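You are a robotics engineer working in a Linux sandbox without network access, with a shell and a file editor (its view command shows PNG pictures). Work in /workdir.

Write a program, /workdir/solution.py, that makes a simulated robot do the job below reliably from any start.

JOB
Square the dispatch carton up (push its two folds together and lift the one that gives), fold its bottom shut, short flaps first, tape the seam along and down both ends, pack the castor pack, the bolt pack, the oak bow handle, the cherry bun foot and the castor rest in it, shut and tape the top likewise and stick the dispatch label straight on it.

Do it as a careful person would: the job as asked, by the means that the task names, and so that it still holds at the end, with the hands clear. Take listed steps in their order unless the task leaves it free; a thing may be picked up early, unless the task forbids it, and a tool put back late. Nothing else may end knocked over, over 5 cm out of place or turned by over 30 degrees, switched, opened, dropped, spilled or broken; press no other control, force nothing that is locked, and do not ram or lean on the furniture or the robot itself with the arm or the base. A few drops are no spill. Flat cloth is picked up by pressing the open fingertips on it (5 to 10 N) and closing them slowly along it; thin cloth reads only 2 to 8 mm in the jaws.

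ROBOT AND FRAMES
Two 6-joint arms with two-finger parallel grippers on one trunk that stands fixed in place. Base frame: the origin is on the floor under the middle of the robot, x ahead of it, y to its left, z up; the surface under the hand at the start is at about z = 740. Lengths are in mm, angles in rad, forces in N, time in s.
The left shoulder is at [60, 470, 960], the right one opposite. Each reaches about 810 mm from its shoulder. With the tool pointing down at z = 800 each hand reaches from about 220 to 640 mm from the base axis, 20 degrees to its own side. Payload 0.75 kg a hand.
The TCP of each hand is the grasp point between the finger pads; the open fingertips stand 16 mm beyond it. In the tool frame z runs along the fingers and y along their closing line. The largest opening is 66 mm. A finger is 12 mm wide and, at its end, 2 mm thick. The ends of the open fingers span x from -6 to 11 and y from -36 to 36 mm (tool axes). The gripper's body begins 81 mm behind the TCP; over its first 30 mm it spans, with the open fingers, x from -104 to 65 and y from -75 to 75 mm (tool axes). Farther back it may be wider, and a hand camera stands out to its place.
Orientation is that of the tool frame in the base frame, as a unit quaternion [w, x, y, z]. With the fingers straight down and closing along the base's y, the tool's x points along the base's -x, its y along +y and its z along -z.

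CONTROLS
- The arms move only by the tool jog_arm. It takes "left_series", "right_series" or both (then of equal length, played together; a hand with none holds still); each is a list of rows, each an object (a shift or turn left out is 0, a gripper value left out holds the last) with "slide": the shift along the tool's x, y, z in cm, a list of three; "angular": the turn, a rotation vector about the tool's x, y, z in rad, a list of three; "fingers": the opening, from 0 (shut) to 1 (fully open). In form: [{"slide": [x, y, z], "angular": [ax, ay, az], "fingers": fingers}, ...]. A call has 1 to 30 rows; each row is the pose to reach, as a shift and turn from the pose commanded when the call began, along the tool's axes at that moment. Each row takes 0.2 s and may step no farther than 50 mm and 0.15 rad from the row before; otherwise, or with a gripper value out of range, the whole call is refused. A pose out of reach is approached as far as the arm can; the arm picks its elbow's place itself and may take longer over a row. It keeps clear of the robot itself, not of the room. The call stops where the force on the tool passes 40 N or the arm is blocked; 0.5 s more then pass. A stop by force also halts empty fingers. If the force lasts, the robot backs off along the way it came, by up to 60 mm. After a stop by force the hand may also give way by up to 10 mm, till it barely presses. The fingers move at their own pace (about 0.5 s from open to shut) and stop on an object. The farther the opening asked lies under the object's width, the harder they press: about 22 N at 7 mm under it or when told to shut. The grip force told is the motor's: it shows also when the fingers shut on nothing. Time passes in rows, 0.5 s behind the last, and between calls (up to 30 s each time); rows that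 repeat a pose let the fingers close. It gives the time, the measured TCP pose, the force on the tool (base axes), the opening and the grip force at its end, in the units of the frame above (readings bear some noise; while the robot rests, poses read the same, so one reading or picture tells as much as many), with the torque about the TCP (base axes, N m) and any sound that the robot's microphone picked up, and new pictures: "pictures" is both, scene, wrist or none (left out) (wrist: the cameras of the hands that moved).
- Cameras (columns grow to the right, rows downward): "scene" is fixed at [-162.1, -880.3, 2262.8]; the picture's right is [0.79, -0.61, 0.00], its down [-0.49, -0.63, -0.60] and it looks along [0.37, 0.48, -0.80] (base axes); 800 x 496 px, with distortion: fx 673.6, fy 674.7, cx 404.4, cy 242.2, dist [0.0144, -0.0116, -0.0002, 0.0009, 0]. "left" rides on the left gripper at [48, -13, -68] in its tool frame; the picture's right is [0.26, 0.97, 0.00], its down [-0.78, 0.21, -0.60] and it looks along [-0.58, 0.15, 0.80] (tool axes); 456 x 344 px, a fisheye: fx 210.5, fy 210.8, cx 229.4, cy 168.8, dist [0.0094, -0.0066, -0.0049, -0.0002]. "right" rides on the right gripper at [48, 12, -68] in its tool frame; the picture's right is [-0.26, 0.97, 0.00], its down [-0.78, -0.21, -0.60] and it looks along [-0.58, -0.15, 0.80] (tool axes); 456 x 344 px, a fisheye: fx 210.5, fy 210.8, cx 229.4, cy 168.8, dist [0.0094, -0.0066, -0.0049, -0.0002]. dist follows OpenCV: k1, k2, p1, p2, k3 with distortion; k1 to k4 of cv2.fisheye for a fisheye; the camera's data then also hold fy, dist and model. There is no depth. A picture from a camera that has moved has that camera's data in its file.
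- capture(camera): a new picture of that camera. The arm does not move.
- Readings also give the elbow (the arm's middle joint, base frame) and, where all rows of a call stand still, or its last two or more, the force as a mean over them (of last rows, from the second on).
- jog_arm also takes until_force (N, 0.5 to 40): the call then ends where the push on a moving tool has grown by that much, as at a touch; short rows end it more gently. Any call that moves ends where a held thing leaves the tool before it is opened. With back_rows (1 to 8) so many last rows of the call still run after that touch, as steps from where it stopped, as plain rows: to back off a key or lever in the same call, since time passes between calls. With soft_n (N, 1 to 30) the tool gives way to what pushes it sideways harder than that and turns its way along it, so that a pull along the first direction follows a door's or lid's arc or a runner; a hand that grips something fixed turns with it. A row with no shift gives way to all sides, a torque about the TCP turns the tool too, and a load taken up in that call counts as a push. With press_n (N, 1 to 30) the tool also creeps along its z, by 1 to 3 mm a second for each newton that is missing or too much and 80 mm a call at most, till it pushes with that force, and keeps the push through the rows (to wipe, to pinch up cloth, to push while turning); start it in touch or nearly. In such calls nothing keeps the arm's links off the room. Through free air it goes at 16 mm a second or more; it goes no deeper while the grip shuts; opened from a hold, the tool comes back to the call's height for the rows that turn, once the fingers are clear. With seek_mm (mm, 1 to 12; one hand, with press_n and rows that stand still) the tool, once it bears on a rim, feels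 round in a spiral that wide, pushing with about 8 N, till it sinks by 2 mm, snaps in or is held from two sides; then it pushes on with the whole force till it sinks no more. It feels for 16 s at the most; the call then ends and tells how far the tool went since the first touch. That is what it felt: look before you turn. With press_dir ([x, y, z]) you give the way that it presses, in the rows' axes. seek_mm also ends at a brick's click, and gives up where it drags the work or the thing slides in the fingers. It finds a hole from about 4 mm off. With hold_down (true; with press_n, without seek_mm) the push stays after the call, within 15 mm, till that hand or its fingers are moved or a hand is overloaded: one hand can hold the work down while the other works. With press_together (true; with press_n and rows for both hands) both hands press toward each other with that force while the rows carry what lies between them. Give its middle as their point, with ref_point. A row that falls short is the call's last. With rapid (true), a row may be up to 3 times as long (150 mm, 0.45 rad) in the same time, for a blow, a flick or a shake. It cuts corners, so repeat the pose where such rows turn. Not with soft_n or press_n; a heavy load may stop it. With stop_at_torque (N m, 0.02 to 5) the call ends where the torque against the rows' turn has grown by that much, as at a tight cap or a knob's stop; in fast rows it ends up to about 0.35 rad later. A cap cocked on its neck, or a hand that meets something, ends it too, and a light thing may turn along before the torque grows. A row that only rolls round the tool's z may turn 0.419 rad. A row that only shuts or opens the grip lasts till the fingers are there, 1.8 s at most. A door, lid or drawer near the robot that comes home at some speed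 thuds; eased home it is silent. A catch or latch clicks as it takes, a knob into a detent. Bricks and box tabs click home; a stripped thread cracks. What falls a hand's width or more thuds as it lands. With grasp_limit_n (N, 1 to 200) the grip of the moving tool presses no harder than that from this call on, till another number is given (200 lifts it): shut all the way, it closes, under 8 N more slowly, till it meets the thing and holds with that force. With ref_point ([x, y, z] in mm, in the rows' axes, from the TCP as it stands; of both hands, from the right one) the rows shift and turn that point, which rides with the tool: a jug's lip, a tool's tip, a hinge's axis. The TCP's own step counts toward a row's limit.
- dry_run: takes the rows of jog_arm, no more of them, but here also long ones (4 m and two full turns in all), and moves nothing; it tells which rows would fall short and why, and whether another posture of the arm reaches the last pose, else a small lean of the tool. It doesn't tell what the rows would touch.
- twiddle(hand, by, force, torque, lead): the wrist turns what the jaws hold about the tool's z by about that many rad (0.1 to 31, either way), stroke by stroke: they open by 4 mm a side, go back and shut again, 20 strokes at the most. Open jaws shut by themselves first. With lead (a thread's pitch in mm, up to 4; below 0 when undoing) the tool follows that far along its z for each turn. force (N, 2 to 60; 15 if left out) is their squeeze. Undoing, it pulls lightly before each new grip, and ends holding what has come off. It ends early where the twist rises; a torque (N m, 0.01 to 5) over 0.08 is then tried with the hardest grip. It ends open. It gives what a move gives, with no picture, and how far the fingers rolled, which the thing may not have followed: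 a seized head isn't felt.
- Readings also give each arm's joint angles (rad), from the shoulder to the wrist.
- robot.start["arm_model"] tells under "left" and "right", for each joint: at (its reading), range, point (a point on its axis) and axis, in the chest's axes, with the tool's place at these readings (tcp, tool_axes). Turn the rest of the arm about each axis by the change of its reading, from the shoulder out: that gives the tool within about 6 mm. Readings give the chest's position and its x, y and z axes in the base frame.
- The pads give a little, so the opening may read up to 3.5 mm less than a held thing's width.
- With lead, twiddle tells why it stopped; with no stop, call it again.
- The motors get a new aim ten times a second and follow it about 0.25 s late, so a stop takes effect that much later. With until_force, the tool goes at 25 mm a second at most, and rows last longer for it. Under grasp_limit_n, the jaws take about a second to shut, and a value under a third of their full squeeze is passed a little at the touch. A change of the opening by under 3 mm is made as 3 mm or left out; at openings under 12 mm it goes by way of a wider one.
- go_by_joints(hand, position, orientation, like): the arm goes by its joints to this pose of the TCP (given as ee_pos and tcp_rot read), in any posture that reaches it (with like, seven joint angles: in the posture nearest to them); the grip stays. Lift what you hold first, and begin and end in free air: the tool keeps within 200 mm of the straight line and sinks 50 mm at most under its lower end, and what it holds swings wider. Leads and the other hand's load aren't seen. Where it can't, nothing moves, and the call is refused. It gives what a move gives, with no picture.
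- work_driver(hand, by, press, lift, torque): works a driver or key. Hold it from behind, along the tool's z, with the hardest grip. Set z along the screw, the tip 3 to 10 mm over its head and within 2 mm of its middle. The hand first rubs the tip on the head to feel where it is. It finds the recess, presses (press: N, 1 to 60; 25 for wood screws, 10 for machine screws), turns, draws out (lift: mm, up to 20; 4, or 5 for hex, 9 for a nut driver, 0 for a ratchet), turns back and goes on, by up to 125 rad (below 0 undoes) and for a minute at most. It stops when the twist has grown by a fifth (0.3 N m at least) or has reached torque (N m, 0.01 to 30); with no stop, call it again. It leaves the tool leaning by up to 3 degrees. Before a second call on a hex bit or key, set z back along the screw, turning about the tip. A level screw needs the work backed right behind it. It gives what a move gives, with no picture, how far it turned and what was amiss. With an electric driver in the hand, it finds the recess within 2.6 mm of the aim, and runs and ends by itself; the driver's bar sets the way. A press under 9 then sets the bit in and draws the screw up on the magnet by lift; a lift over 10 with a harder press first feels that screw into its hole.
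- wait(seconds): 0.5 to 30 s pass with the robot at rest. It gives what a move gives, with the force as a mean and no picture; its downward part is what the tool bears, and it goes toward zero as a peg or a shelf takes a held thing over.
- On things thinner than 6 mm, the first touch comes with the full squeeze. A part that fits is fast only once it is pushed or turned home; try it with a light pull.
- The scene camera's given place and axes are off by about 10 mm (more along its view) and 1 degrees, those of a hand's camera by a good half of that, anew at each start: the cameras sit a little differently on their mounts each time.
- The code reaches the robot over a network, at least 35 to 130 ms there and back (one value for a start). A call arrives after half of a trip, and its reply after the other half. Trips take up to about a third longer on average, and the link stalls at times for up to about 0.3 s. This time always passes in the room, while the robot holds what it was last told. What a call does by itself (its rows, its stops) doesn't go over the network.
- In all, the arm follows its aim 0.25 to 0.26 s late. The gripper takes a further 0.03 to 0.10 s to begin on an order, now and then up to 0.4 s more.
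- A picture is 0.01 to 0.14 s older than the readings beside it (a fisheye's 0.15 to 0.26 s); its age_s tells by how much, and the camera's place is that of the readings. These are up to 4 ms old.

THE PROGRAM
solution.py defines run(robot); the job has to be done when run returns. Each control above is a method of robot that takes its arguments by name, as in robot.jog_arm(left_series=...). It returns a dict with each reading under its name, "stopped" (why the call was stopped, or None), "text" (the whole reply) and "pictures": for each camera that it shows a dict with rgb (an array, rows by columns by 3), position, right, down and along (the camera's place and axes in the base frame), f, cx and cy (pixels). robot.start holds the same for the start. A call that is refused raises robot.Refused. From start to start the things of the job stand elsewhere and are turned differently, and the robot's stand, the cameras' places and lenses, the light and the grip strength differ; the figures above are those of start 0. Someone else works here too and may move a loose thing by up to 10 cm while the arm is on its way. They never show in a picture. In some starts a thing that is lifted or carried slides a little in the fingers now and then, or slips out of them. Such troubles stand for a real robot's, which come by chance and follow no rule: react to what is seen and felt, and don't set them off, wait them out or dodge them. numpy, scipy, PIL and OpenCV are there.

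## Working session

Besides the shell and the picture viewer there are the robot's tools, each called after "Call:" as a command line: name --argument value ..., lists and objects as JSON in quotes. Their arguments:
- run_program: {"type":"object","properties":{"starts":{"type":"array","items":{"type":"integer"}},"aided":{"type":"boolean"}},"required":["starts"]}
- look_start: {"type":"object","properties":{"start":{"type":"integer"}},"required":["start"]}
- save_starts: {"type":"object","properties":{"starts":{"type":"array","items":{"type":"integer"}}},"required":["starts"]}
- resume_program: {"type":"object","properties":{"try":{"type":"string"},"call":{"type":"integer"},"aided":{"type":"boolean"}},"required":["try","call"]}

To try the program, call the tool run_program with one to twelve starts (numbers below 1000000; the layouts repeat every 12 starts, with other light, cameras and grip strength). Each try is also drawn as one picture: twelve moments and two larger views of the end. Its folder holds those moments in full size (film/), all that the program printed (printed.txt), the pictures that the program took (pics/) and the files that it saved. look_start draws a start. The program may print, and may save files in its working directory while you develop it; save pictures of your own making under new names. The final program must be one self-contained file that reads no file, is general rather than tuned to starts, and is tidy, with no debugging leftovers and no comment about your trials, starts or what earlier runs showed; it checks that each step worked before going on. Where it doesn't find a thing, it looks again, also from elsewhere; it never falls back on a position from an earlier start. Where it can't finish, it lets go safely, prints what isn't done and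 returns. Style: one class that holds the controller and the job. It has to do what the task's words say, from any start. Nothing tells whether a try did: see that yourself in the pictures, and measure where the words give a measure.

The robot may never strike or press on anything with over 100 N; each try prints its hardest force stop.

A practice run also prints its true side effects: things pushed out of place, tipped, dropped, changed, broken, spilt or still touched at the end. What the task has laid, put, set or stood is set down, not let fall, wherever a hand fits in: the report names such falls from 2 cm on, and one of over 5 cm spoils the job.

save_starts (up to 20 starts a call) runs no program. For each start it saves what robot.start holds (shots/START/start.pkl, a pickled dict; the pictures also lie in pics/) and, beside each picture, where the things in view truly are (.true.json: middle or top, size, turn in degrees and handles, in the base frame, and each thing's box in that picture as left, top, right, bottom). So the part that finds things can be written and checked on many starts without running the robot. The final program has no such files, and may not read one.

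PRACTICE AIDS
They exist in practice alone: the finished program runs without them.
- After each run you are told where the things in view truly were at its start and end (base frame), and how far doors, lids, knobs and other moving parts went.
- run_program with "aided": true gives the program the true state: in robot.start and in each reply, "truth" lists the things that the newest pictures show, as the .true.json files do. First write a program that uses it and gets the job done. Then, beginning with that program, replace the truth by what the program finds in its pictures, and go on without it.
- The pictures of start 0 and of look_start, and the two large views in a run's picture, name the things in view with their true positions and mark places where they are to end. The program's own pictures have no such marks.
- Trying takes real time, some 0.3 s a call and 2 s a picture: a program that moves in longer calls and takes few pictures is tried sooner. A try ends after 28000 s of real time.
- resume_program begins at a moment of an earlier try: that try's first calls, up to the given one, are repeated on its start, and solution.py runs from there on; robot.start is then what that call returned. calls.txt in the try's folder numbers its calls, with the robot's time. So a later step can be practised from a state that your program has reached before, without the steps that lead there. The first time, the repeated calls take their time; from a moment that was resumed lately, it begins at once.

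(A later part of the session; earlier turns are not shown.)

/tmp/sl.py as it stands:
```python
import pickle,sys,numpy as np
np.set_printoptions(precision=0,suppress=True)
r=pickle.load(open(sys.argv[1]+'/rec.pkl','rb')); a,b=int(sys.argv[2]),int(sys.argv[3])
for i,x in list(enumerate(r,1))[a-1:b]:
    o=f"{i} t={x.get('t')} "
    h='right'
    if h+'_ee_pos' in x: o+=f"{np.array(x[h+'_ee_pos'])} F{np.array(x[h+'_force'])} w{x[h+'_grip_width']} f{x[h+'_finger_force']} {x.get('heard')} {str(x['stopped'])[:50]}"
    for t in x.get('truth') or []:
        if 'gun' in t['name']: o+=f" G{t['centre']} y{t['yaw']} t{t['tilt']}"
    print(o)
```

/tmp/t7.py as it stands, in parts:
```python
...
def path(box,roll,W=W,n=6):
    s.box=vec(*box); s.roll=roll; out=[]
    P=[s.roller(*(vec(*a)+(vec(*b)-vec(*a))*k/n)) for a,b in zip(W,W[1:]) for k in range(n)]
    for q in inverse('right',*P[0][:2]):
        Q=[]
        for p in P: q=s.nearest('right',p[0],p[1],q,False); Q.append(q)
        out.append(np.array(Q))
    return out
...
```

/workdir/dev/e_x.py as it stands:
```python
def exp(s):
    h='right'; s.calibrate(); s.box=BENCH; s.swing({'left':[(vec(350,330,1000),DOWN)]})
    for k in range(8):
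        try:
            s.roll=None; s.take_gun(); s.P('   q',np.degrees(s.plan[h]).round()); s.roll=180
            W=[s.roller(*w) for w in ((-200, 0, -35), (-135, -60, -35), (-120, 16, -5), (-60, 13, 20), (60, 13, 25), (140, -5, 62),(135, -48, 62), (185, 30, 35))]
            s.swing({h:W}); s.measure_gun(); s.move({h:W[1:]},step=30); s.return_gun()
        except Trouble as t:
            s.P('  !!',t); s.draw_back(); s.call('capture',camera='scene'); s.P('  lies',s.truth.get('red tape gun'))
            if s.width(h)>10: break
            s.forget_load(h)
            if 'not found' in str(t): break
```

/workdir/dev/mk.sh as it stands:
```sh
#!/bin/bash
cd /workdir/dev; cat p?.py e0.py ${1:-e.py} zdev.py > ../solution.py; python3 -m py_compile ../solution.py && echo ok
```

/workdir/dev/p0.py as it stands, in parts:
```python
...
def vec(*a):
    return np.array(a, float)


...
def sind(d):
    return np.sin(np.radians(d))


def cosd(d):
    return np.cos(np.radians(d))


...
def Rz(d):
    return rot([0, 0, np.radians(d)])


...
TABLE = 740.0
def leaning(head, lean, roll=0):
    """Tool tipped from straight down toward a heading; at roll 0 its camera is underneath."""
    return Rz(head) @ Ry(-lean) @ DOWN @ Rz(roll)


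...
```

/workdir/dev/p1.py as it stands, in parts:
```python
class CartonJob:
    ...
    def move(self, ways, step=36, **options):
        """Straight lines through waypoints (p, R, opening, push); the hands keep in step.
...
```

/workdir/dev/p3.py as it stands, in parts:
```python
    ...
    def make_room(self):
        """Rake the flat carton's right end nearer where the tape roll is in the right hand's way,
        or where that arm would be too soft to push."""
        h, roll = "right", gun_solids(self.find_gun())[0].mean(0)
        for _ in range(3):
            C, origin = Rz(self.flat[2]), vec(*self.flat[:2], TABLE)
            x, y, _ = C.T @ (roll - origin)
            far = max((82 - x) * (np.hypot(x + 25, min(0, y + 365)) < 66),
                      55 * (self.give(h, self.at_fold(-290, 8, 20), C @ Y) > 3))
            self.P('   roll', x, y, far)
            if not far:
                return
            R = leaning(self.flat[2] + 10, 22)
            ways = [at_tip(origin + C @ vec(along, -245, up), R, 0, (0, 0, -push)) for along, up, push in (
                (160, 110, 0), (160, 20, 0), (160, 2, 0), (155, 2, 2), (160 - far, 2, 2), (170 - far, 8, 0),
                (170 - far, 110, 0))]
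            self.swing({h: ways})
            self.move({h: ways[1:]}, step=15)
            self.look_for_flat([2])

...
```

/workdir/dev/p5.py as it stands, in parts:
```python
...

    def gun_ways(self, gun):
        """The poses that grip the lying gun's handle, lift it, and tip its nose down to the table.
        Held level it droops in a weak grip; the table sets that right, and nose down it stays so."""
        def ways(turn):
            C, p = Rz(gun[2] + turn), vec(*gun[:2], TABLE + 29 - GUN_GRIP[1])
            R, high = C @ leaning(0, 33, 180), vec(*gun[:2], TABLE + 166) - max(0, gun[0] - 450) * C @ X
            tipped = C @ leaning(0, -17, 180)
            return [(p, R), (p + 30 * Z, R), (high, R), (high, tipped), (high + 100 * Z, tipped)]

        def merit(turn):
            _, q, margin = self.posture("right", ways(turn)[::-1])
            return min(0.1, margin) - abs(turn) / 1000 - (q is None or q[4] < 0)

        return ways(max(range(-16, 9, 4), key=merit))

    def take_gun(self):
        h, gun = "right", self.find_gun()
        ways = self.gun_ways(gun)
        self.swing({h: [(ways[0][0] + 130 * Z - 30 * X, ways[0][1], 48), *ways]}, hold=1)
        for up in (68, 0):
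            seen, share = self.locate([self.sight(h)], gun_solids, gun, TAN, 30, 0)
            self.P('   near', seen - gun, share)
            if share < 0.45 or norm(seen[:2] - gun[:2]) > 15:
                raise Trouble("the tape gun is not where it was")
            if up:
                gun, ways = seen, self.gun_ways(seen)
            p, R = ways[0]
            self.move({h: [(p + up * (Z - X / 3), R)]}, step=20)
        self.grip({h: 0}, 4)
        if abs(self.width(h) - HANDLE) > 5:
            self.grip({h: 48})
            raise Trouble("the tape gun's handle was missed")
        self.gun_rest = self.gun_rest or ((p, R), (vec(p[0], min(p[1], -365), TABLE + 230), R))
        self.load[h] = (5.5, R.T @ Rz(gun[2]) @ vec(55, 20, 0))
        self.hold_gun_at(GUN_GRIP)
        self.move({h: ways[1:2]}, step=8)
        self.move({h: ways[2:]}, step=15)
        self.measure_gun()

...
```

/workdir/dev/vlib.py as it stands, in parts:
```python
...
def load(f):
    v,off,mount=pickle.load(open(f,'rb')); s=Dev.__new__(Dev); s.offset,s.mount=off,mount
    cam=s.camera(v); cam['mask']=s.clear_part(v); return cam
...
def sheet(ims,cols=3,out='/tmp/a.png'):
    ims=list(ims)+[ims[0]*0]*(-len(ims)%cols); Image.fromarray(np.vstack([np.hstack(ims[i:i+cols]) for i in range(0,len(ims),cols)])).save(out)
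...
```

Call:
run_program --starts '[23,25,28,14,31,32]' --aided true

```text
start 23: the program ran to its end; ended at 55 s after 35 calls; force stops 0; side effects: spares gun is still touched; picture: runs/078_start23/film.png
truly, at the start (base frame, mm): castor pack middle [684.0, 342.0, 757.0], turned -152.0 degrees; dispatch carton inside top [430.0, 19.0, 828.0], turned -102.0 degrees; bolt pack middle [466.0, 283.0, 755.0], turned -44.0 degrees; oak bow handle middle [673.0, 146.0, 755.0], turned -48.0 degrees; cherry bun foot middle [538.0, 418.0, 759.0], turned 165.0 degrees; castor rest middle [366.0, 281.0, 749.0], turned -48.0 degrees; dispatch label middle [444.0, -547.0, 815.0], turned -63.0 degrees; dispatch carton back bottom flap middle [347.0, -138.0, 752.0], turned to 0.0 degrees (shut 90.0, open 0.0); dispatch carton right bottom flap middle [344.0, -173.0, 745.0], turned to -0.0 degrees (shut 90.0, open 0.0); dispatch carton front bottom flap middle [382.0, 29.0, 742.0], turned to 0.0 degrees (shut 90.0, open 0.0); dispatch carton left bottom flap middle [393.0, 62.0, 749.0], turned to 0.0 degrees (shut 90.0, open 0.0); dispatch carton back wall middle [439.0, -157.0, 752.0], turned to 178.0 degrees (shut 90.0, open 0.0); dispatch carton right wall middle [432.0, -191.0, 745.0], turned to 2.0 degrees (shut 90.0, open 0.0); dispatch carton left wall middle [481.0, 44.0, 749.0], turned to 2.0 degrees (shut 90.0, open 0.0); dispatch carton back top flap middle [531.0, -176.0, 752.0], turned to 0.0 degrees (shut 90.0, open 0.0); dispatch carton right top flap middle [520.0, -210.0, 745.0], turned to -0.0 degrees (shut 90.0, open 0.0)
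truly, at the end (base frame, mm): castor pack middle [684.0, 342.0, 757.0], turned -152.0 degrees; dispatch carton inside top [430.0, 19.0, 828.0], turned -102.0 degrees; bolt pack middle [466.0, 283.0, 755.0], turned -44.0 degrees; oak bow handle middle [673.0, 146.0, 755.0], turned -48.0 degrees; cherry bun foot middle [538.0, 418.0, 759.0], turned 165.0 degrees; castor rest middle [366.0, 281.0, 749.0], turned -48.0 degrees; dispatch label middle [444.0, -547.0, 815.0], turned -63.0 degrees; red tape gun middle [485.0, -322.0, 979.0], turned -9.0 degrees; dispatch carton right top flap middle [520.0, -210.0, 745.0], turned to -0.0 degrees (shut 90.0, open 0.0); dispatch carton right wall middle [432.0, -191.0, 745.0], turned to 2.0 degrees (shut 90.0, open 0.0); label feeder middle [467.0, -536.0, 777.0], turned -63.0 degrees; dispatch carton back top flap middle [531.0, -176.0, 752.0], turned to 0.0 degrees (shut 90.0, open 0.0); dispatch carton back wall middle [439.0, -157.0, 752.0], turned to 178.0 degrees (shut 90.0, open 0.0); dispatch carton back bottom flap middle [347.0, -138.0, 752.0], turned to 0.0 degrees (shut 90.0, open 0.0); dispatch carton left bottom flap middle [393.0, 62.0, 749.0], turned to 0.0 degrees (shut 90.0, open 0.0); dispatch carton front bottom flap middle [382.0, 29.0, 742.0], turned to 0.0 degrees (shut 90.0, open 0.0)
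truly, parts that move: dispatch carton back bottom flap turns from 90 (shut) to 0 (open) degrees: 0 at the start, 0 to 0 on the way, 0 at the end; dispatch carton right bottom flap turns from 90 (shut) to 0 (open) degrees: -0 at the start, -0 to -0 on the way, -0 at the end; dispatch carton front bottom flap turns from 90 (shut) to 0 (open) degrees: 0 at the start, 0 to 0 on the way, 0 at the end; dispatch carton left bottom flap turns from 90 (shut) to 0 (open) degrees: 0 at the start, 0 to 0 on the way, 0 at the end; dispatch carton back wall turns from 90 (shut) to 0 (open) degrees: 178 at the start, 178 to 178 on the way, 178 at the end; dispatch carton right wall turns from 90 (shut) to 0 (open) degrees: 2 at the start, 2 to 2 on the way, 2 at the end; dispatch carton left wall turns from 90 (shut) to 0 (open) degrees: 2 at the start, 2 to 2 on the way, 2 at the end; dispatch carton back top flap turns from 90 (shut) to 0 (open) degrees: 0 at the start, 0 to 0 on the way, 0 at the end

start 25: the program ran to its end; ended at 53 s after 35 calls; force stops 0; side effects: spares gun is still touched; picture: runs/078_start25/film.png
truly, at the start (base frame, mm): dispatch carton middle [424.0, 24.0, 742.0], turned -74.0 degrees; castor pack middle [605.0, 327.0, 757.0], turned 137.0 degrees; dispatch carton inside top [381.0, 11.0, 828.0], turned -74.0 degrees; bolt pack middle [493.0, 248.0, 755.0], turned 21.0 degrees; oak bow handle middle [442.0, 413.0, 755.0], turned 50.0 degrees; cherry bun foot middle [310.0, 375.0, 759.0], turned -11.0 degrees; castor rest middle [387.0, 275.0, 749.0], turned 28.0 degrees; dispatch label middle [418.0, -533.0, 815.0], turned -76.0 degrees; dispatch carton back bottom flap middle [382.0, -166.0, 752.0], turned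 to 0.0 degrees (shut 90.0, open 0.0); dispatch carton front bottom flap middle [334.0, -3.0, 742.0], turned to 0.0 degrees (shut 90.0, open 0.0); dispatch carton left bottom flap middle [328.0, 32.0, 749.0], turned to 0.0 degrees (shut 90.0, open 0.0); dispatch carton right bottom flap middle [396.0, -198.0, 745.0], turned to -0.0 degrees (shut 90.0, open 0.0); dispatch carton back wall middle [472.0, -139.0, 752.0], turned to 178.0 degrees (shut 90.0, open 0.0); dispatch carton left wall middle [414.0, 58.0, 749.0], turned to 2.0 degrees (shut 90.0, open 0.0); dispatch carton back top flap middle [562.0, -112.0, 752.0], turned to 0.0 degrees (shut 90.0, open 0.0); dispatch carton front top flap middle [514.0, 50.0, 742.0], turned to 0.0 degrees (shut 90.0, open 0.0)
truly, at the end (base frame, mm): castor pack middle [605.0, 327.0, 757.0], turned 137.0 degrees; dispatch carton inside top [381.0, 11.0, 828.0], turned -74.0 degrees; bolt pack middle [493.0, 248.0, 755.0], turned 21.0 degrees; oak bow handle middle [442.0, 413.0, 755.0], turned 50.0 degrees; cherry bun foot middle [310.0, 375.0, 759.0], turned -11.0 degrees; castor rest middle [387.0, 275.0, 749.0], turned 28.0 degrees; dispatch label middle [418.0, -533.0, 815.0], turned -76.0 degrees; red tape gun middle [469.0, -339.0, 979.0], turned -2.0 degrees; label feeder middle [444.0, -527.0, 777.0], turned -76.0 degrees; dispatch carton right bottom flap middle [396.0, -198.0, 745.0], turned to -0.0 degrees (shut 90.0, open 0.0); dispatch carton back bottom flap middle [382.0, -166.0, 752.0], turned to 0.0 degrees (shut 90.0, open 0.0); dispatch carton back wall middle [472.0, -139.0, 752.0], turned to 178.0 degrees (shut 90.0, open 0.0); dispatch carton right top flap middle [568.0, -147.0, 745.0], turned to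 -0.0 degrees (shut 90.0, open 0.0); dispatch carton back top flap middle [562.0, -112.0, 752.0], turned to 0.0 degrees (shut 90.0, open 0.0); dispatch carton left wall middle [414.0, 58.0, 749.0], turned to 2.0 degrees (shut 90.0, open 0.0); dispatch carton left top flap middle [500.0, 83.0, 749.0], turned to 0.0 degrees (shut 90.0, open 0.0)
truly, parts that move: dispatch carton back bottom flap turns from 90 (shut) to 0 (open) degrees: 0 at the start, 0 to 0 on the way, 0 at the end; dispatch carton front bottom flap turns from 90 (shut) to 0 (open) degrees: 0 at the start, 0 to 0 on the way, 0 at the end; dispatch carton left bottom flap turns from 90 (shut) to 0 (open) degrees: 0 at the start, 0 to 0 on the way, 0 at the end; dispatch carton right bottom flap turns from 90 (shut) to 0 (open) degrees: -0 at the start, -0 to -0 on the way, -0 at the end; dispatch carton back wall turns from 90 (shut) to 0 (open) degrees: 178 at the start, 178 to 178 on the way, 178 at the end; dispatch carton left wall turns from 90 (shut) to 0 (open) degrees: 2 at the start, 2 to 2 on the way, 2 at the end; dispatch carton back top flap turns from 90 (shut) to 0 (open) degrees: 0 at the start, 0 to 0 on the way, 0 at the end; dispatch carton front top flap turns from 90 (shut) to 0 (open) degrees: 0 at the start, 0 to 0 on the way, 0 at the end

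start 28: the program ran to its end; ended at 56 s after 35 calls; force stops 0; side effects: spares gun is still touched; picture: runs/078_start28/film.png
truly, at the start (base frame, mm): castor pack middle [517.0, 269.0, 757.0], turned 110.0 degrees; dispatch carton inside top [363.0, 40.0, 828.0], turned -96.0 degrees; bolt pack middle [626.0, 336.0, 755.0], turned -111.0 degrees; oak bow handle middle [408.0, 375.0, 755.0], turned 41.0 degrees; cherry bun foot middle [358.0, 230.0, 759.0], turned 155.0 degrees; castor rest middle [265.0, 303.0, 749.0], turned -136.0 degrees; dispatch label middle [411.0, -520.0, 815.0], turned -85.0 degrees; dispatch carton front bottom flap middle [314.0, 46.0, 742.0], turned to 0.0 degrees (shut 90.0, open 0.0); dispatch carton back wall middle [390.0, -133.0, 752.0], turned to 178.0 degrees (shut 90.0, open 0.0); dispatch carton back bottom flap middle [297.0, -123.0, 752.0], turned to 0.0 degrees (shut 90.0, open 0.0); dispatch carton left bottom flap middle [322.0, 80.0, 749.0], turned to 0.0 degrees (shut 90.0, open 0.0); dispatch carton left wall middle [411.0, 71.0, 749.0], turned to 2.0 degrees (shut 90.0, open 0.0); dispatch carton front top flap middle [501.0, 26.0, 742.0], turned to 0.0 degrees (shut 90.0, open 0.0); dispatch carton back top flap middle [483.0, -143.0, 752.0], turned to 0.0 degrees (shut 90.0, open 0.0); dispatch carton left top flap middle [501.0, 61.0, 749.0], turned to 0.0 degrees (shut 90.0, open 0.0); red tape gun middle [422.0, -350.0, 769.0], turned -2.0 degrees
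truly, at the end (base frame, mm): dispatch carton middle [408.0, 36.0, 742.0], turned -96.0 degrees; castor pack middle [517.0, 269.0, 757.0], turned 110.0 degrees; dispatch carton inside top [363.0, 40.0, 828.0], turned -96.0 degrees; bolt pack middle [626.0, 336.0, 755.0], turned -111.0 degrees; oak bow handle middle [408.0, 375.0, 755.0], turned 41.0 degrees; cherry bun foot middle [358.0, 230.0, 759.0], turned 155.0 degrees; castor rest middle [265.0, 303.0, 749.0], turned -136.0 degrees; dispatch label middle [411.0, -520.0, 815.0], turned -85.0 degrees; red tape gun middle [405.0, -350.0, 981.0], turned -2.0 degrees; label feeder middle [436.0, -518.0, 777.0], turned -85.0 degrees; dispatch carton right top flap middle [476.0, -178.0, 745.0], turned to -0.0 degrees (shut 90.0, open 0.0); dispatch carton back wall middle [390.0, -133.0, 752.0], turned to 178.0 degrees (shut 90.0, open 0.0); dispatch carton back top flap middle [483.0, -143.0, 752.0], turned to 0.0 degrees (shut 90.0, open 0.0); dispatch carton left bottom flap middle [322.0, 80.0, 749.0], turned to 0.0 degrees (shut 90.0, open 0.0); dispatch carton back bottom flap middle [297.0, -123.0, 752.0], turned to 0.0 degrees (shut 90.0, open 0.0); dispatch carton left wall middle [411.0, 71.0, 749.0], turned to 2.0 degrees (shut 90.0, open 0.0)
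truly, parts that move: dispatch carton front bottom flap turns from 90 (shut) to 0 (open) degrees: 0 at the start, 0 to 0 on the way, 0 at the end; dispatch carton back wall turns from 90 (shut) to 0 (open) degrees: 178 at the start, 178 to 178 on the way, 178 at the end; dispatch carton back bottom flap turns from 90 (shut) to 0 (open) degrees: 0 at the start, 0 to 0 on the way, 0 at the end; dispatch carton left bottom flap turns from 90 (shut) to 0 (open) degrees: 0 at the start, 0 to 0 on the way, 0 at the end; dispatch carton left wall turns from 90 (shut) to 0 (open) degrees: 2 at the start, 2 to 2 on the way, 2 at the end; dispatch carton front top flap turns from 90 (shut) to 0 (open) degrees: 0 at the start, 0 to 0 on the way, 0 at the end; dispatch carton back top flap turns from 90 (shut) to 0 (open) degrees: 0 at the start, 0 to 0 on the way, 0 at the end; dispatch carton left top flap turns from 90 (shut) to 0 (open) degrees: 0 at the start, 0 to 0 on the way, 0 at the end

start 14: the program ran to its end; ended at 55 s after 35 calls; force stops 0; side effects: spares gun is still touched; picture: runs/078_start14/film.png
truly, at the start (base frame, mm): dispatch carton middle [503.0, 18.0, 742.0], turned -106.0 degrees; castor pack middle [547.0, 270.0, 757.0], turned 10.0 degrees; bolt pack middle [555.0, 386.0, 755.0], turned 56.0 degrees; oak bow handle middle [428.0, 295.0, 755.0], turned -97.0 degrees; cherry bun foot middle [360.0, 216.0, 759.0], turned -51.0 degrees; castor rest middle [354.0, 338.0, 749.0], turned 138.0 degrees; dispatch label middle [678.0, -512.0, 815.0], turned -82.0 degrees; dispatch carton back bottom flap middle [365.0, -118.0, 752.0], turned to 0.0 degrees (shut 90.0, open 0.0); dispatch carton back wall middle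 [455.0, -145.0, 752.0], turned to 178.0 degrees (shut 90.0, open 0.0); dispatch carton front bottom flap middle [413.0, 45.0, 742.0], turned to 0.0 degrees (shut 90.0, open 0.0); dispatch carton left bottom flap middle [426.0, 77.0, 749.0], turned to 0.0 degrees (shut 90.0, open 0.0); dispatch carton back top flap middle [545.0, -171.0, 752.0], turned to 0.0 degrees (shut 90.0, open 0.0); dispatch carton left wall middle [513.0, 52.0, 749.0], turned to 2.0 degrees (shut 90.0, open 0.0); dispatch carton front top flap middle [593.0, -8.0, 742.0], turned to 0.0 degrees (shut 90.0, open 0.0); dispatch carton left top flap middle [599.0, 26.0, 749.0], turned to 0.0 degrees (shut 90.0, open 0.0); red tape gun middle [566.0, -341.0, 769.0], turned -7.0 degrees
truly, at the end (base frame, mm): dispatch carton middle [503.0, 18.0, 742.0], turned -106.0 degrees; castor pack middle [547.0, 270.0, 757.0], turned 10.0 degrees; dispatch carton inside top [460.0, 31.0, 828.0], turned -106.0 degrees; bolt pack middle [555.0, 386.0, 755.0], turned 56.0 degrees; oak bow handle middle [428.0, 295.0, 755.0], turned -97.0 degrees; cherry bun foot middle [360.0, 216.0, 759.0], turned -51.0 degrees; castor rest middle [354.0, 338.0, 749.0], turned 138.0 degrees; dispatch label middle [678.0, -512.0, 815.0], turned -82.0 degrees; red tape gun middle [482.0, -330.0, 972.0], turned -6.0 degrees; dispatch carton back top flap middle [545.0, -171.0, 752.0], turned to 0.0 degrees (shut 90.0, open 0.0); dispatch carton back wall middle [455.0, -145.0, 752.0], turned to 178.0 degrees (shut 90.0, open 0.0); dispatch carton back bottom flap middle [365.0, -118.0, 752.0], turned to 0.0 degrees (shut 90.0, open 0.0); dispatch carton left bottom flap middle [426.0, 77.0, 749.0], turned to 0.0 degrees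 (shut 90.0, open 0.0); label feeder middle [704.0, -508.0, 777.0], turned -82.0 degrees; dispatch carton front bottom flap middle [413.0, 45.0, 742.0], turned to 0.0 degrees (shut 90.0, open 0.0); dispatch carton left wall middle [513.0, 52.0, 749.0], turned to 2.0 degrees (shut 90.0, open 0.0)
truly, parts that move: dispatch carton back bottom flap turns from 90 (shut) to 0 (open) degrees: 0 at the start, 0 to 0 on the way, 0 at the end; dispatch carton back wall turns from 90 (shut) to 0 (open) degrees: 178 at the start, 178 to 178 on the way, 178 at the end; dispatch carton front bottom flap turns from 90 (shut) to 0 (open) degrees: 0 at the start, 0 to 0 on the way, 0 at the end; dispatch carton left bottom flap turns from 90 (shut) to 0 (open) degrees: 0 at the start, 0 to 0 on the way, 0 at the end; dispatch carton back top flap turns from 90 (shut) to 0 (open) degrees: 0 at the start, 0 to 0 on the way, 0 at the end; dispatch carton left wall turns from 90 (shut) to 0 (open) degrees: 2 at the start, 2 to 2 on the way, 2 at the end; dispatch carton front top flap turns from 90 (shut) to 0 (open) degrees: 0 at the start, 0 to 0 on the way, 0 at the end; dispatch carton left top flap turns from 90 (shut) to 0 (open) degrees: 0 at the start, 0 to 0 on the way, 0 at the end

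start 31: the program ran to its end; ended at 54 s after 35 calls; force stops 0; side effects: spares gun is still touched; picture: runs/078_start31/film.png
truly, at the start (base frame, mm): dispatch carton middle [386.0, 64.0, 742.0], turned -89.0 degrees; castor pack middle [464.0, 357.0, 757.0], turned 163.0 degrees; dispatch carton inside top [342.0, 64.0, 828.0], turned -89.0 degrees; bolt pack middle [363.0, 249.0, 755.0], turned 115.0 degrees; oak bow handle middle [298.0, 413.0, 755.0], turned -171.0 degrees; cherry bun foot middle [489.0, 244.0, 759.0], turned -170.0 degrees; castor rest middle [571.0, 243.0, 749.0], turned 67.0 degrees; dispatch label middle [606.0, -395.0, 815.0], turned -95.0 degrees; dispatch carton back wall middle [389.0, -105.0, 752.0], turned to 178.0 degrees (shut 90.0, open 0.0); dispatch carton back bottom flap middle [295.0, -107.0, 752.0], turned to 0.0 degrees (shut 90.0, open 0.0); dispatch carton back top flap middle [482.0, -104.0, 752.0], turned to 0.0 degrees (shut 90.0, open 0.0); dispatch carton front bottom flap middle [292.0, 63.0, 742.0], turned to 0.0 degrees (shut 90.0, open 0.0); dispatch carton left wall middle [386.0, 100.0, 749.0], turned to 2.0 degrees (shut 90.0, open 0.0); dispatch carton left bottom flap middle [296.0, 98.0, 749.0], turned to 0.0 degrees (shut 90.0, open 0.0); dispatch carton front top flap middle [480.0, 66.0, 742.0], turned to 0.0 degrees (shut 90.0, open 0.0); dispatch carton left top flap middle [476.0, 101.0, 749.0], turned to 0.0 degrees (shut 90.0, open 0.0)
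truly, at the end (base frame, mm): dispatch carton middle [386.0, 64.0, 742.0], turned -89.0 degrees; castor pack middle [464.0, 357.0, 757.0], turned 163.0 degrees; dispatch carton inside top [342.0, 64.0, 828.0], turned -89.0 degrees; bolt pack middle [363.0, 249.0, 755.0], turned 115.0 degrees; oak bow handle middle [298.0, 413.0, 755.0], turned -171.0 degrees; cherry bun foot middle [489.0, 244.0, 759.0], turned -170.0 degrees; dispatch label middle [606.0, -395.0, 815.0], turned -95.0 degrees; red tape gun middle [374.0, -318.0, 977.0], turned -9.0 degrees; dispatch carton back wall middle [389.0, -105.0, 752.0], turned to 178.0 degrees (shut 90.0, open 0.0); dispatch carton left wall middle [386.0, 100.0, 749.0], turned to 2.0 degrees (shut 90.0, open 0.0); dispatch carton back bottom flap middle [295.0, -107.0, 752.0], turned to 0.0 degrees (shut 90.0, open 0.0); dispatch carton left bottom flap middle [296.0, 98.0, 749.0], turned to 0.0 degrees (shut 90.0, open 0.0); dispatch carton right top flap middle [479.0, -139.0, 745.0], turned to -0.0 degrees (shut 90.0, open 0.0); dispatch carton left top flap middle [476.0, 101.0, 749.0], turned to 0.0 degrees (shut 90.0, open 0.0); dispatch carton back top flap middle [482.0, -104.0, 752.0], turned to 0.0 degrees (shut 90.0, open 0.0); label feeder middle [632.0, -397.0, 777.0], turned -95.0 degrees
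truly, parts that move: dispatch carton back wall turns from 90 (shut) to 0 (open) degrees: 178 at the start, 178 to 178 on the way, 178 at the end; dispatch carton back bottom flap turns from 90 (shut) to 0 (open) degrees: 0 at the start, 0 to 0 on the way, 0 at the end; dispatch carton back top flap turns from 90 (shut) to 0 (open) degrees: 0 at the start, 0 to 0 on the way, 0 at the end; dispatch carton front bottom flap turns from 90 (shut) to 0 (open) degrees: 0 at the start, 0 to 0 on the way, 0 at the end; dispatch carton left wall turns from 90 (shut) to 0 (open) degrees: 2 at the start, 2 to 2 on the way, 2 at the end; dispatch carton left bottom flap turns from 90 (shut) to 0 (open) degrees: 0 at the start, 0 to 0 on the way, 0 at the end; dispatch carton front top flap turns from 90 (shut) to 0 (open) degrees: 0 at the start, 0 to 0 on the way, 0 at the end; dispatch carton left top flap turns from 90 (shut) to 0 (open) degrees: 0 at the start, 0 to 0 on the way, 0 at the end

start 32: the program ran to its end; ended at 53 s after 35 calls; force stops 0; side effects: spares gun is still touched; picture: runs/078_start32/film.png
truly, at the start (base frame, mm): dispatch carton middle [440.0, 41.0, 742.0], turned -77.0 degrees; castor pack middle [655.0, 288.0, 757.0], turned 87.0 degrees; dispatch carton inside top [396.0, 31.0, 828.0], turned -77.0 degrees; bolt pack middle [538.0, 231.0, 755.0], turned -165.0 degrees; oak bow handle middle [416.0, 266.0, 755.0], turned 16.0 degrees; cherry bun foot middle [507.0, 446.0, 759.0], turned 22.0 degrees; castor rest middle [401.0, 347.0, 749.0], turned -48.0 degrees; dispatch label middle [547.0, -513.0, 815.0], turned -88.0 degrees; dispatch carton front bottom flap middle [348.0, 20.0, 742.0], turned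 to 0.0 degrees (shut 90.0, open 0.0); dispatch carton left bottom flap middle [344.0, 55.0, 749.0], turned to 0.0 degrees (shut 90.0, open 0.0); dispatch carton back bottom flap middle [387.0, -146.0, 752.0], turned to 0.0 degrees (shut 90.0, open 0.0); dispatch carton left wall middle [432.0, 75.0, 749.0], turned to 2.0 degrees (shut 90.0, open 0.0); dispatch carton right bottom flap middle [398.0, -179.0, 745.0], turned to -0.0 degrees (shut 90.0, open 0.0); dispatch carton back wall middle [478.0, -124.0, 752.0], turned to 178.0 degrees (shut 90.0, open 0.0); dispatch carton right wall middle [486.0, -159.0, 745.0], turned to 2.0 degrees (shut 90.0, open 0.0); dispatch carton left top flap middle [520.0, 96.0, 749.0], turned to 0.0 degrees (shut 90.0, open 0.0)
truly, at the end (base frame, mm): castor pack middle [655.0, 288.0, 757.0], turned 87.0 degrees; dispatch carton inside top [396.0, 31.0, 828.0], turned -77.0 degrees; bolt pack middle [538.0, 231.0, 755.0], turned -165.0 degrees; oak bow handle middle [416.0, 266.0, 755.0], turned 16.0 degrees; cherry bun foot middle [507.0, 446.0, 759.0], turned 22.0 degrees; castor rest middle [401.0, 347.0, 749.0], turned -48.0 degrees; dispatch label middle [547.0, -513.0, 815.0], turned -88.0 degrees; red tape gun middle [474.0, -334.0, 979.0], turned -2.0 degrees; label feeder middle [573.0, -512.0, 777.0], turned -88.0 degrees; dispatch carton right bottom flap middle [398.0, -179.0, 745.0], turned to -0.0 degrees (shut 90.0, open 0.0); dispatch carton right wall middle [486.0, -159.0, 745.0], turned to 2.0 degrees (shut 90.0, open 0.0); dispatch carton back bottom flap middle [387.0, -146.0, 752.0], turned to 0.0 degrees (shut 90.0, open 0.0); dispatch carton back wall middle [478.0, -124.0, 752.0], turned to 178.0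 degrees (shut 90.0, open 0.0); dispatch carton right top flap middle [574.0, -138.0, 745.0], turned to -0.0 degrees (shut 90.0, open 0.0); dispatch carton left wall middle [432.0, 75.0, 749.0], turned to 2.0 degrees (shut 90.0, open 0.0); dispatch carton left bottom flap middle [344.0, 55.0, 749.0], turned to 0.0 degrees (shut 90.0, open 0.0)
truly, parts that move: dispatch carton front bottom flap turns from 90 (shut) to 0 (open) degrees: 0 at the start, 0 to 0 on the way, 0 at the end; dispatch carton left bottom flap turns from 90 (shut) to 0 (open) degrees: 0 at the start, 0 to 0 on the way, 0 at the end; dispatch carton back bottom flap turns from 90 (shut) to 0 (open) degrees: 0 at the start, 0 to 0 on the way, 0 at the end; dispatch carton left wall turns from 90 (shut) to 0 (open) degrees: 2 at the start, 2 to 2 on the way, 2 at the end; dispatch carton right bottom flap turns from 90 (shut) to 0 (open) degrees: -0 at the start, -0 to -0 on the way, -0 at the end; dispatch carton back wall turns from 90 (shut) to 0 (open) degrees: 178 at the start, 178 to 178 on the way, 178 at the end; dispatch carton right wall turns from 90 (shut) to 0 (open) degrees: 2 at the start, 2 to 2 on the way, 2 at the end; dispatch carton left top flap turns from 90 (shut) to 0 (open) degrees: 0 at the start, 0 to 0 on the way, 0 at the end
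```

```bash
cd /workdir; for d in runs/078_*; do dev/lg $d | grep -E 'measured|in hand|!!| q |Trace' | cut -c1-150; done
```

```text
 in hand [2.4 12.4 45 1.6] 0.98
Traceback run:1940 exp:1819 take_gun:1310 measure_gun:1856 measure_gun:1339 showgun:1790 G:1803 rim:511 KeyError(None)
 in hand [2.6 6.3 52.3 4.2] 0.86
Traceback run:1940 exp:1819 take_gun:1310 measure_gun:1856 measure_gun:1339 showgun:1790 G:1803 rim:511 KeyError(None)
 in hand [-0.9 6.2 51.2 0.9] 0.97
Traceback run:1940 exp:1819 take_gun:1310 measure_gun:1856 measure_gun:1339 showgun:1790 G:1803 rim:511 KeyError(None)
 in hand [-0.8 12.1 40.4 2.7] 0.98
Traceback run:1940 exp:1819 take_gun:1310 measure_gun:1856 measure_gun:1339 showgun:1790 G:1803 rim:511 KeyError(None)
 in hand [-0.7 5 46.5 -1.4] 0.92
Traceback run:1940 exp:1819 take_gun:1310 measure_gun:1856 measure_gun:1339 showgun:1790 G:1803 rim:511 KeyError(None)
 in hand [-0.9 6.3 55.8 1.1] 1.00
Traceback run:1940 exp:1819 take_gun:1310 measure_gun:1856 measure_gun:1339 showgun:1790 G:1803 rim:511 KeyError(None)
```

```bash
cd /workdir; for k in 14 23 28 31; do python3 /tmp/sl.py runs/078_start$k 31 35 | cut -c1-130; done; python3 - <<'E'
import sys; sys.path.insert(0,'/workdir/dev')
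from vlib import *
ims=[]
for k in (14,23,25,28,31,32):
    cam=load(f'/workdir/runs/078_start{k}/views/035_r.pkl'); ims.append(cam['rgb'])
    v=pickle.load(open(f'/workdir/runs/078_start{k}/views/035_r.pkl','rb'))[0]; print(v['truth'].get('red tape gun'))
sheet(ims)
E
```

```text
31 t=46.1 [ 524. -338.  764.] F[-2. -1.  2.] w48.1 f0.1 None None G[566.0, -341.0, 769.0] y-7.0 t0
32 t=47.7 [ 526. -338.  763.] F[-3. -0.  1.] w22.0 f22.7 None None G[567.0, -339.0, 769.0] y-8.0 t0
33 t=49.0 [ 526. -340.  793.] F[ 2.  1. -6.] w22.0 f23.0 None None G[567.0, -340.0, 795.0] y-7.0 t6
34 t=54.7 [ 454. -346. 1002.] F[ 1.  1. -5.] w22.0 f22.9 None None G[482.0, -330.0, 972.0] y-6.0 t62
35 t=None  G[482.0, -330.0, 972.0] y-6.0 t62
31 t=45.8 [ 516. -344.  763.] F[-3. -1.  1.] w48.0 f0.1 None None G[557.0, -332.0, 769.0] y-9.0 t0
32 t=47.4 [ 519. -343.  763.] F[-2. -0.  3.] w21.8 f32.3 None None G[558.0, -332.0, 769.0] y-9.0 t0
33 t=48.8 [ 518. -344.  792.] F[ 3.  1. -8.] w21.8 f32.3 None None G[557.0, -334.0, 797.0] y-9.0 t0
34 t=54.5 [ 454. -335. 1005.] F[-0.  0. -6.] w21.8 f32.1 None None G[485.0, -322.0, 979.0] y-9.0 t51
35 t=None  G[485.0, -322.0, 979.0] y-9.0 t51
31 t=47.2 [ 378. -382.  759.] F[-1. -0.  2.] w48.0 f0.1 None None G[422.0, -350.0, 769.0] y-2.0 t0
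32 t=48.8 [ 379. -382.  759.] F[-2. -0.  2.] w21.8 f23.8 None None G[423.0, -350.0, 769.0] y-2.0 t0
33 t=50.2 [ 377. -381.  790.] F[ 1.  0. -5.] w21.8 f23.9 None None G[423.0, -353.0, 795.0] y-2.0 t11
34 t=55.8 [ 380. -362. 1010.] F[ 0.  0. -5.] w21.8 f24.1 None None G[404.0, -350.0, 980.0] y-2.0 t66
35 t=None  G[405.0, -350.0, 981.0] y-2.0 t66
31 t=45.9 [ 363. -355.  765.] F[-1. -1.  1.] w48.1 f0.1 None None G[392.0, -321.0, 769.0] y-9.0 t0
32 t=47.5 [ 364. -355.  765.] F[-4. -2.  3.] w21.9 f25.8 None None G[393.0, -320.0, 769.0] y-9.0 t0
33 t=48.9 [ 360. -356.  795.] F[ 1.  1. -6.] w21.9 f25.8 None None G[393.0, -323.0, 795.0] y-9.0 t11
34 t=54.2 [ 349. -329. 1013.] F[ 0.  1. -4.] w21.9 f25.8 None None G[374.0, -318.0, 977.0] y-9.0 t66
35 t=None  G[374.0, -318.0, 977.0] y-9.0 t66
{'name': 'red tape gun', 'centre': [482.0, -330.0, 972.0], 'size': [307.0, 125.0, 58.0], 'yaw': -6.0, 'tilt': 62, 'foot_top_z': [822.0, 1121.0], 'handles': [[437.0, -343.0, 1054.0]], 't': 54.7}
{'name': 'red tape gun', 'centre': [485.0, -322.0, 979.0], 'size': [307.0, 125.0, 58.0], 'yaw': -9.0, 'tilt': 51, 'foot_top_z': [841.0, 1117.0], 'handles': [[425.0, -330.0, 1052.0]], 't': 54.5}
{'name': 'red tape gun', 'centre': [469.0, -339.0, 979.0], 'size': [307.0, 125.0, 58.0], 'yaw': -2.0, 'tilt': 57, 'foot_top_z': [835.0, 1124.0], 'handles': [[418.0, -355.0, 1058.0]], 't': 53.4}
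{'name': 'red tape gun', 'centre': [405.0, -350.0, 981.0], 'size': [307.0, 125.0, 58.0], 'yaw': -2.0, 'tilt': 66, 'foot_top_z': [829.0, 1133.0], 'handles': [[366.0, -366.0, 1066.0]], 't': 55.8}
{'name': 'red tape gun', 'centre': [374.0, -318.0, 977.0], 'size': [307.0, 125.0, 58.0], 'yaw': -9.0, 'tilt': 66, 'foot_top_z': [825.0, 1129.0], 'handles': [[333.0, -329.0, 1062.0]], 't': 54.2}
{'name': 'red tape gun', 'centre': [474.0, -334.0, 979.0], 'size': [307.0, 125.0, 58.0], 'yaw': -2.0, 'tilt': 52, 'foot_top_z': [840.0, 1119.0], 'handles': [[416.0, -349.0, 1053.0]], 't': 53.3}
```

```bash
cd /workdir; cat > /tmp/e.py <<'E'
import sys; sys.path.insert(0,'/workdir/dev'); from ed import *
cut('p5','    def gun_ways(','        def merit(turn)','''    def gun_ways(self, gun):
        """The poses that grip the lying gun's handle and raise it. Held level it would droop in a
        weak grip, so its nose stays on the table till it points well down."""
        def ways(turn):
            C, back = Rz(gun[2] + turn), max(0, gun[0] - 450)
            return [(vec(*gun[:2], TABLE) + C @ vec(-back * pitch / 50, 0, 186 * sind(pitch) + 23 * cosd(pitch) + up),
                     C @ leaning(0, 33 - pitch, 180)) for pitch, up in [*((p, 0) for p in range(0, 51, 5)), (50, 100)]]

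''')
sub('p5','''        self.move({h: ways[1:2]}, step=8)
        self.move({h: ways[2:]}, step=15)
''','''        self.move({h: ways[1:]}, step=15)
''')
sub('e0','''    h='right'
    if pic:''','''    h='right'
    if s.roll is None: s.roll=180
    if pic:''')
E
python3 /tmp/e.py; sed -i 's/s.calibrate(); s.box=BENCH/s.now["t"] or s.calibrate(); s.box=BENCH/; s/range(8)/range(4)/' dev/e_x.py; sh dev/mk.sh e_x.py; for k in 1 2 3 7; do python3 dev/mock.py $k; grep -m1 '   q' /tmp/mock/log.txt; done; ls runs/078_start28/snaps; python3 dev/mock.py runs/078_start28 23
```

```text
ok
real 1 s, sim 171 s
   q [  14.   21.   74.    4.  101. -168.]
real 1 s, sim 172 s
   q [  14.   21.   74.    6.  100. -159.]
real 1 s, sim 173 s
   q [  12.   20.   76.    4.  100. -165.]
real 1 s, sim 169 s
   q [  19.    4.   99.    8.   92. -153.]
12.pkl
15.pkl
18.pkl
21.pkl
24.pkl
25.pkl
27.pkl
29.pkl
3.pkl
31.pkl
32.pkl
33.pkl
34.pkl
35.pkl
6.pkl
9.pklTraceback (most recent call last):
  File "/workdir/dev/mock.py", line 43, in <module>
    m=Mock(a); os.makedirs('/tmp/mock',exist_ok=True); os.chdir('/tmp/mock'); S.run(m)
  File "/workdir/dev/mock.py", line 15, in __init__
    if len(a)>1: f=f'{a[0]}/snaps/{a[1]}.pkl'; open('/workdir/dev/resume.txt','a').write(f+'\n'); sn=pickle.load(open(f,'rb')); s.start={**sn[0],'pictures':{}}
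                                                                                                                 ~~~~^^^^^^^^
FileNotFoundError: [Errno 2] No such file or directory: '/workdir/runs/078_start28/snaps/23.pkl'
```

```bash
cd /workdir; sed -i '$d' dev/resume.txt
```

```text
(no output)
```

Call:
run_program --starts '[28]' --aided true

```text
start 28: the program ran to its end; ended at 213 s after 113 calls; force stops 0; side effects: none; picture: runs/079_start28/film.png
truly, at the start (base frame, mm): castor pack middle [517.0, 269.0, 757.0], turned 110.0 degrees; dispatch carton inside top [363.0, 40.0, 828.0], turned -96.0 degrees; bolt pack middle [626.0, 336.0, 755.0], turned -111.0 degrees; oak bow handle middle [408.0, 375.0, 755.0], turned 41.0 degrees; cherry bun foot middle [358.0, 230.0, 759.0], turned 155.0 degrees; castor rest middle [265.0, 303.0, 749.0], turned -136.0 degrees; dispatch label middle [411.0, -520.0, 815.0], turned -85.0 degrees; dispatch carton front bottom flap middle [314.0, 46.0, 742.0], turned to 0.0 degrees (shut 90.0, open 0.0); dispatch carton back wall middle [390.0, -133.0, 752.0], turned to 178.0 degrees (shut 90.0, open 0.0); dispatch carton back bottom flap middle [297.0, -123.0, 752.0], turned to 0.0 degrees (shut 90.0, open 0.0); dispatch carton left bottom flap middle [322.0, 80.0, 749.0], turned to 0.0 degrees (shut 90.0, open 0.0); dispatch carton left wall middle [411.0, 71.0, 749.0], turned to 2.0 degrees (shut 90.0, open 0.0); dispatch carton front top flap middle [501.0, 26.0, 742.0], turned to 0.0 degrees (shut 90.0, open 0.0); dispatch carton back top flap middle [483.0, -143.0, 752.0], turned to 0.0 degrees (shut 90.0, open 0.0); dispatch carton left top flap middle [501.0, 61.0, 749.0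], turned to 0.0 degrees (shut 90.0, open 0.0); red tape gun middle [422.0, -350.0, 769.0], turned -2.0 degrees
truly, at the end (base frame, mm): dispatch carton middle [408.0, 36.0, 742.0], turned -96.0 degrees; castor pack middle [517.0, 269.0, 757.0], turned 110.0 degrees; dispatch carton inside top [363.0, 40.0, 828.0], turned -96.0 degrees; bolt pack middle [626.0, 336.0, 755.0], turned -111.0 degrees; oak bow handle middle [408.0, 375.0, 755.0], turned 41.0 degrees; cherry bun foot middle [358.0, 230.0, 759.0], turned 155.0 degrees; castor rest middle [265.0, 303.0, 749.0], turned -136.0 degrees; dispatch label middle [411.0, -520.0, 815.0], turned -85.0 degrees; red tape gun middle [451.0, -349.0, 769.0], turned -3.0 degrees; label feeder middle [436.0, -518.0, 777.0], turned -85.0 degrees; dispatch carton right top flap middle [476.0, -178.0, 745.0], turned to -0.0 degrees (shut 90.0, open 0.0); dispatch carton right bottom flap middle [297.0, -159.0, 745.0], turned to -0.0 degrees (shut 90.0, open 0.0); dispatch carton back wall middle [390.0, -133.0, 752.0], turned to 178.0 degrees (shut 90.0, open 0.0); dispatch carton back top flap middle [483.0, -143.0, 752.0], turned to 0.0 degrees (shut 90.0, open 0.0); dispatch carton back bottom flap middle [297.0, -123.0, 752.0], turned to 0.0 degrees (shut 90.0, open 0.0); dispatch carton left bottom flap middle [322.0, 80.0, 749.0], turned to 0.0 degrees (shut 90.0, open 0.0)
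truly, parts that move: dispatch carton front bottom flap turns from 90 (shut) to 0 (open) degrees: 0 at the start, 0 to 0 on the way, 0 at the end; dispatch carton back wall turns from 90 (shut) to 0 (open) degrees: 178 at the start, 178 to 178 on the way, 178 at the end; dispatch carton back bottom flap turns from 90 (shut) to 0 (open) degrees: 0 at the start, 0 to 0 on the way, 0 at the end; dispatch carton left bottom flap turns from 90 (shut) to 0 (open) degrees: 0 at the start, 0 to 0 on the way, 0 at the end; dispatch carton left wall turns from 90 (shut) to 0 (open) degrees: 2 at the start, 2 to 2 on the way, 2 at the end; dispatch carton front top flap turns from 90 (shut) to 0 (open) degrees: 0 at the start, 0 to 0 on the way, 0 at the end; dispatch carton back top flap turns from 90 (shut) to 0 (open) degrees: 0 at the start, 0 to 0 on the way, 0 at the end; dispatch carton left top flap turns from 90 (shut) to 0 (open) degrees: 0 at the start, 0 to 0 on the way, 0 at the end
```

```bash
cd /workdir; for d in runs/079_*; do dev/lg $d | grep -E 'measured|in hand|!!| q |Trace|>>|lies' | cut -c1-110; done
```

```text
 in hand [1.2 6.7 54.2 2.7] 0.97
34 measured g51 tw-0.7 true [-276 189 -68] model [-274 183 -70] F [0.4 -0.6 -6.2]
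 q [15 6 96 5 94 -164]
 in hand [-0.8 7.1 49.5 2 ] 0.97
36 measured g48 tw-0.4 true [-197 -25 17] model [-200 -14 7] F [2.9 3.6 -4.6]
 in hand [0.3 18.5 39.3 -2.1] 0.95
41 measured g42 tw-0.6 true [-332 134 5] model [-327 151 4] F [1.6 -0.2 -2.7]
 in hand [0.7 5.3 54.9 1.9] 0.97
57 measured g52 tw-0.9 true [-285 180 -70] model [-283 175 -70] F [-0.4 -0.6 -6.5]
 q [14 8 93 5 95 -164]
 in hand [-0.2 5.3 50.8 2.9] 0.97
59 measured g51 tw-0.8 true [-197 -20 18] model [-202 -14 5] F [4.1 3.5 -4.8]
 in hand [3.8 13.3 39 0.4] 1.00
63 measured g40 tw-0.2 true [-336 130 1] model [-332 137 -1] F [1.5 -0.8 -3 ]
 in hand [-0.4 5.6 54.7 1.6] 1.00
79 measured g53 tw-1.2 true [-291 174 -68] model [-289 169 -68] F [-0.5 -0.2 -5.9]
 q [14 10 91 5 96 -164]
 in hand [-2.4 5.7 50.7 1.7] 0.97
81 measured g51 tw-0.3 true [-200 -20 15] model [-202 -13 7] F [3.5 3.7 -4.3]
 in hand [-0.6 11.7 38.7 0.9] 0.98
85 measured g39 tw-0.3 true [-339 124 -1] model [-334 129 -2] F [0.9 0.2 -2.5]
 in hand [1.4 6.4 56.7 0.6] 1.00
101 measured g54 tw-0.8 true [-297 168 -67] model [-299 165 -64] F [-0.6 -0.8 -5.1]
 q [14 11 90 5 96 -164]
 in hand [1.5 6.4 49.9 2.2] 0.94
103 measured g51 tw0.2 true [-202 -27 10] model [-205 -22 1] F [3 4.1 -5.4]
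 in hand [2.3 12.4 39.1 1 ] 0.98
107 measured g40 tw-0.8 true [-343 123 1] model [-337 126 -2] F [0.7 1.4 -3 ]
```

```bash
cd /workdir; sed -i 's/range(4)/range(12)/' dev/e_x.py; python3 - <<'E'
import sys; sys.path.insert(0,'/workdir/dev'); from ed import *
sub('p5','self.gun_rest or ((p, R), (vec','self.gun_rest or ((p - 5 * X, R), (vec')
E
sh dev/mk.sh e_x.py; python3 dev/mock.py 11
```

```text
ok
real 3 s, sim 501 s
```

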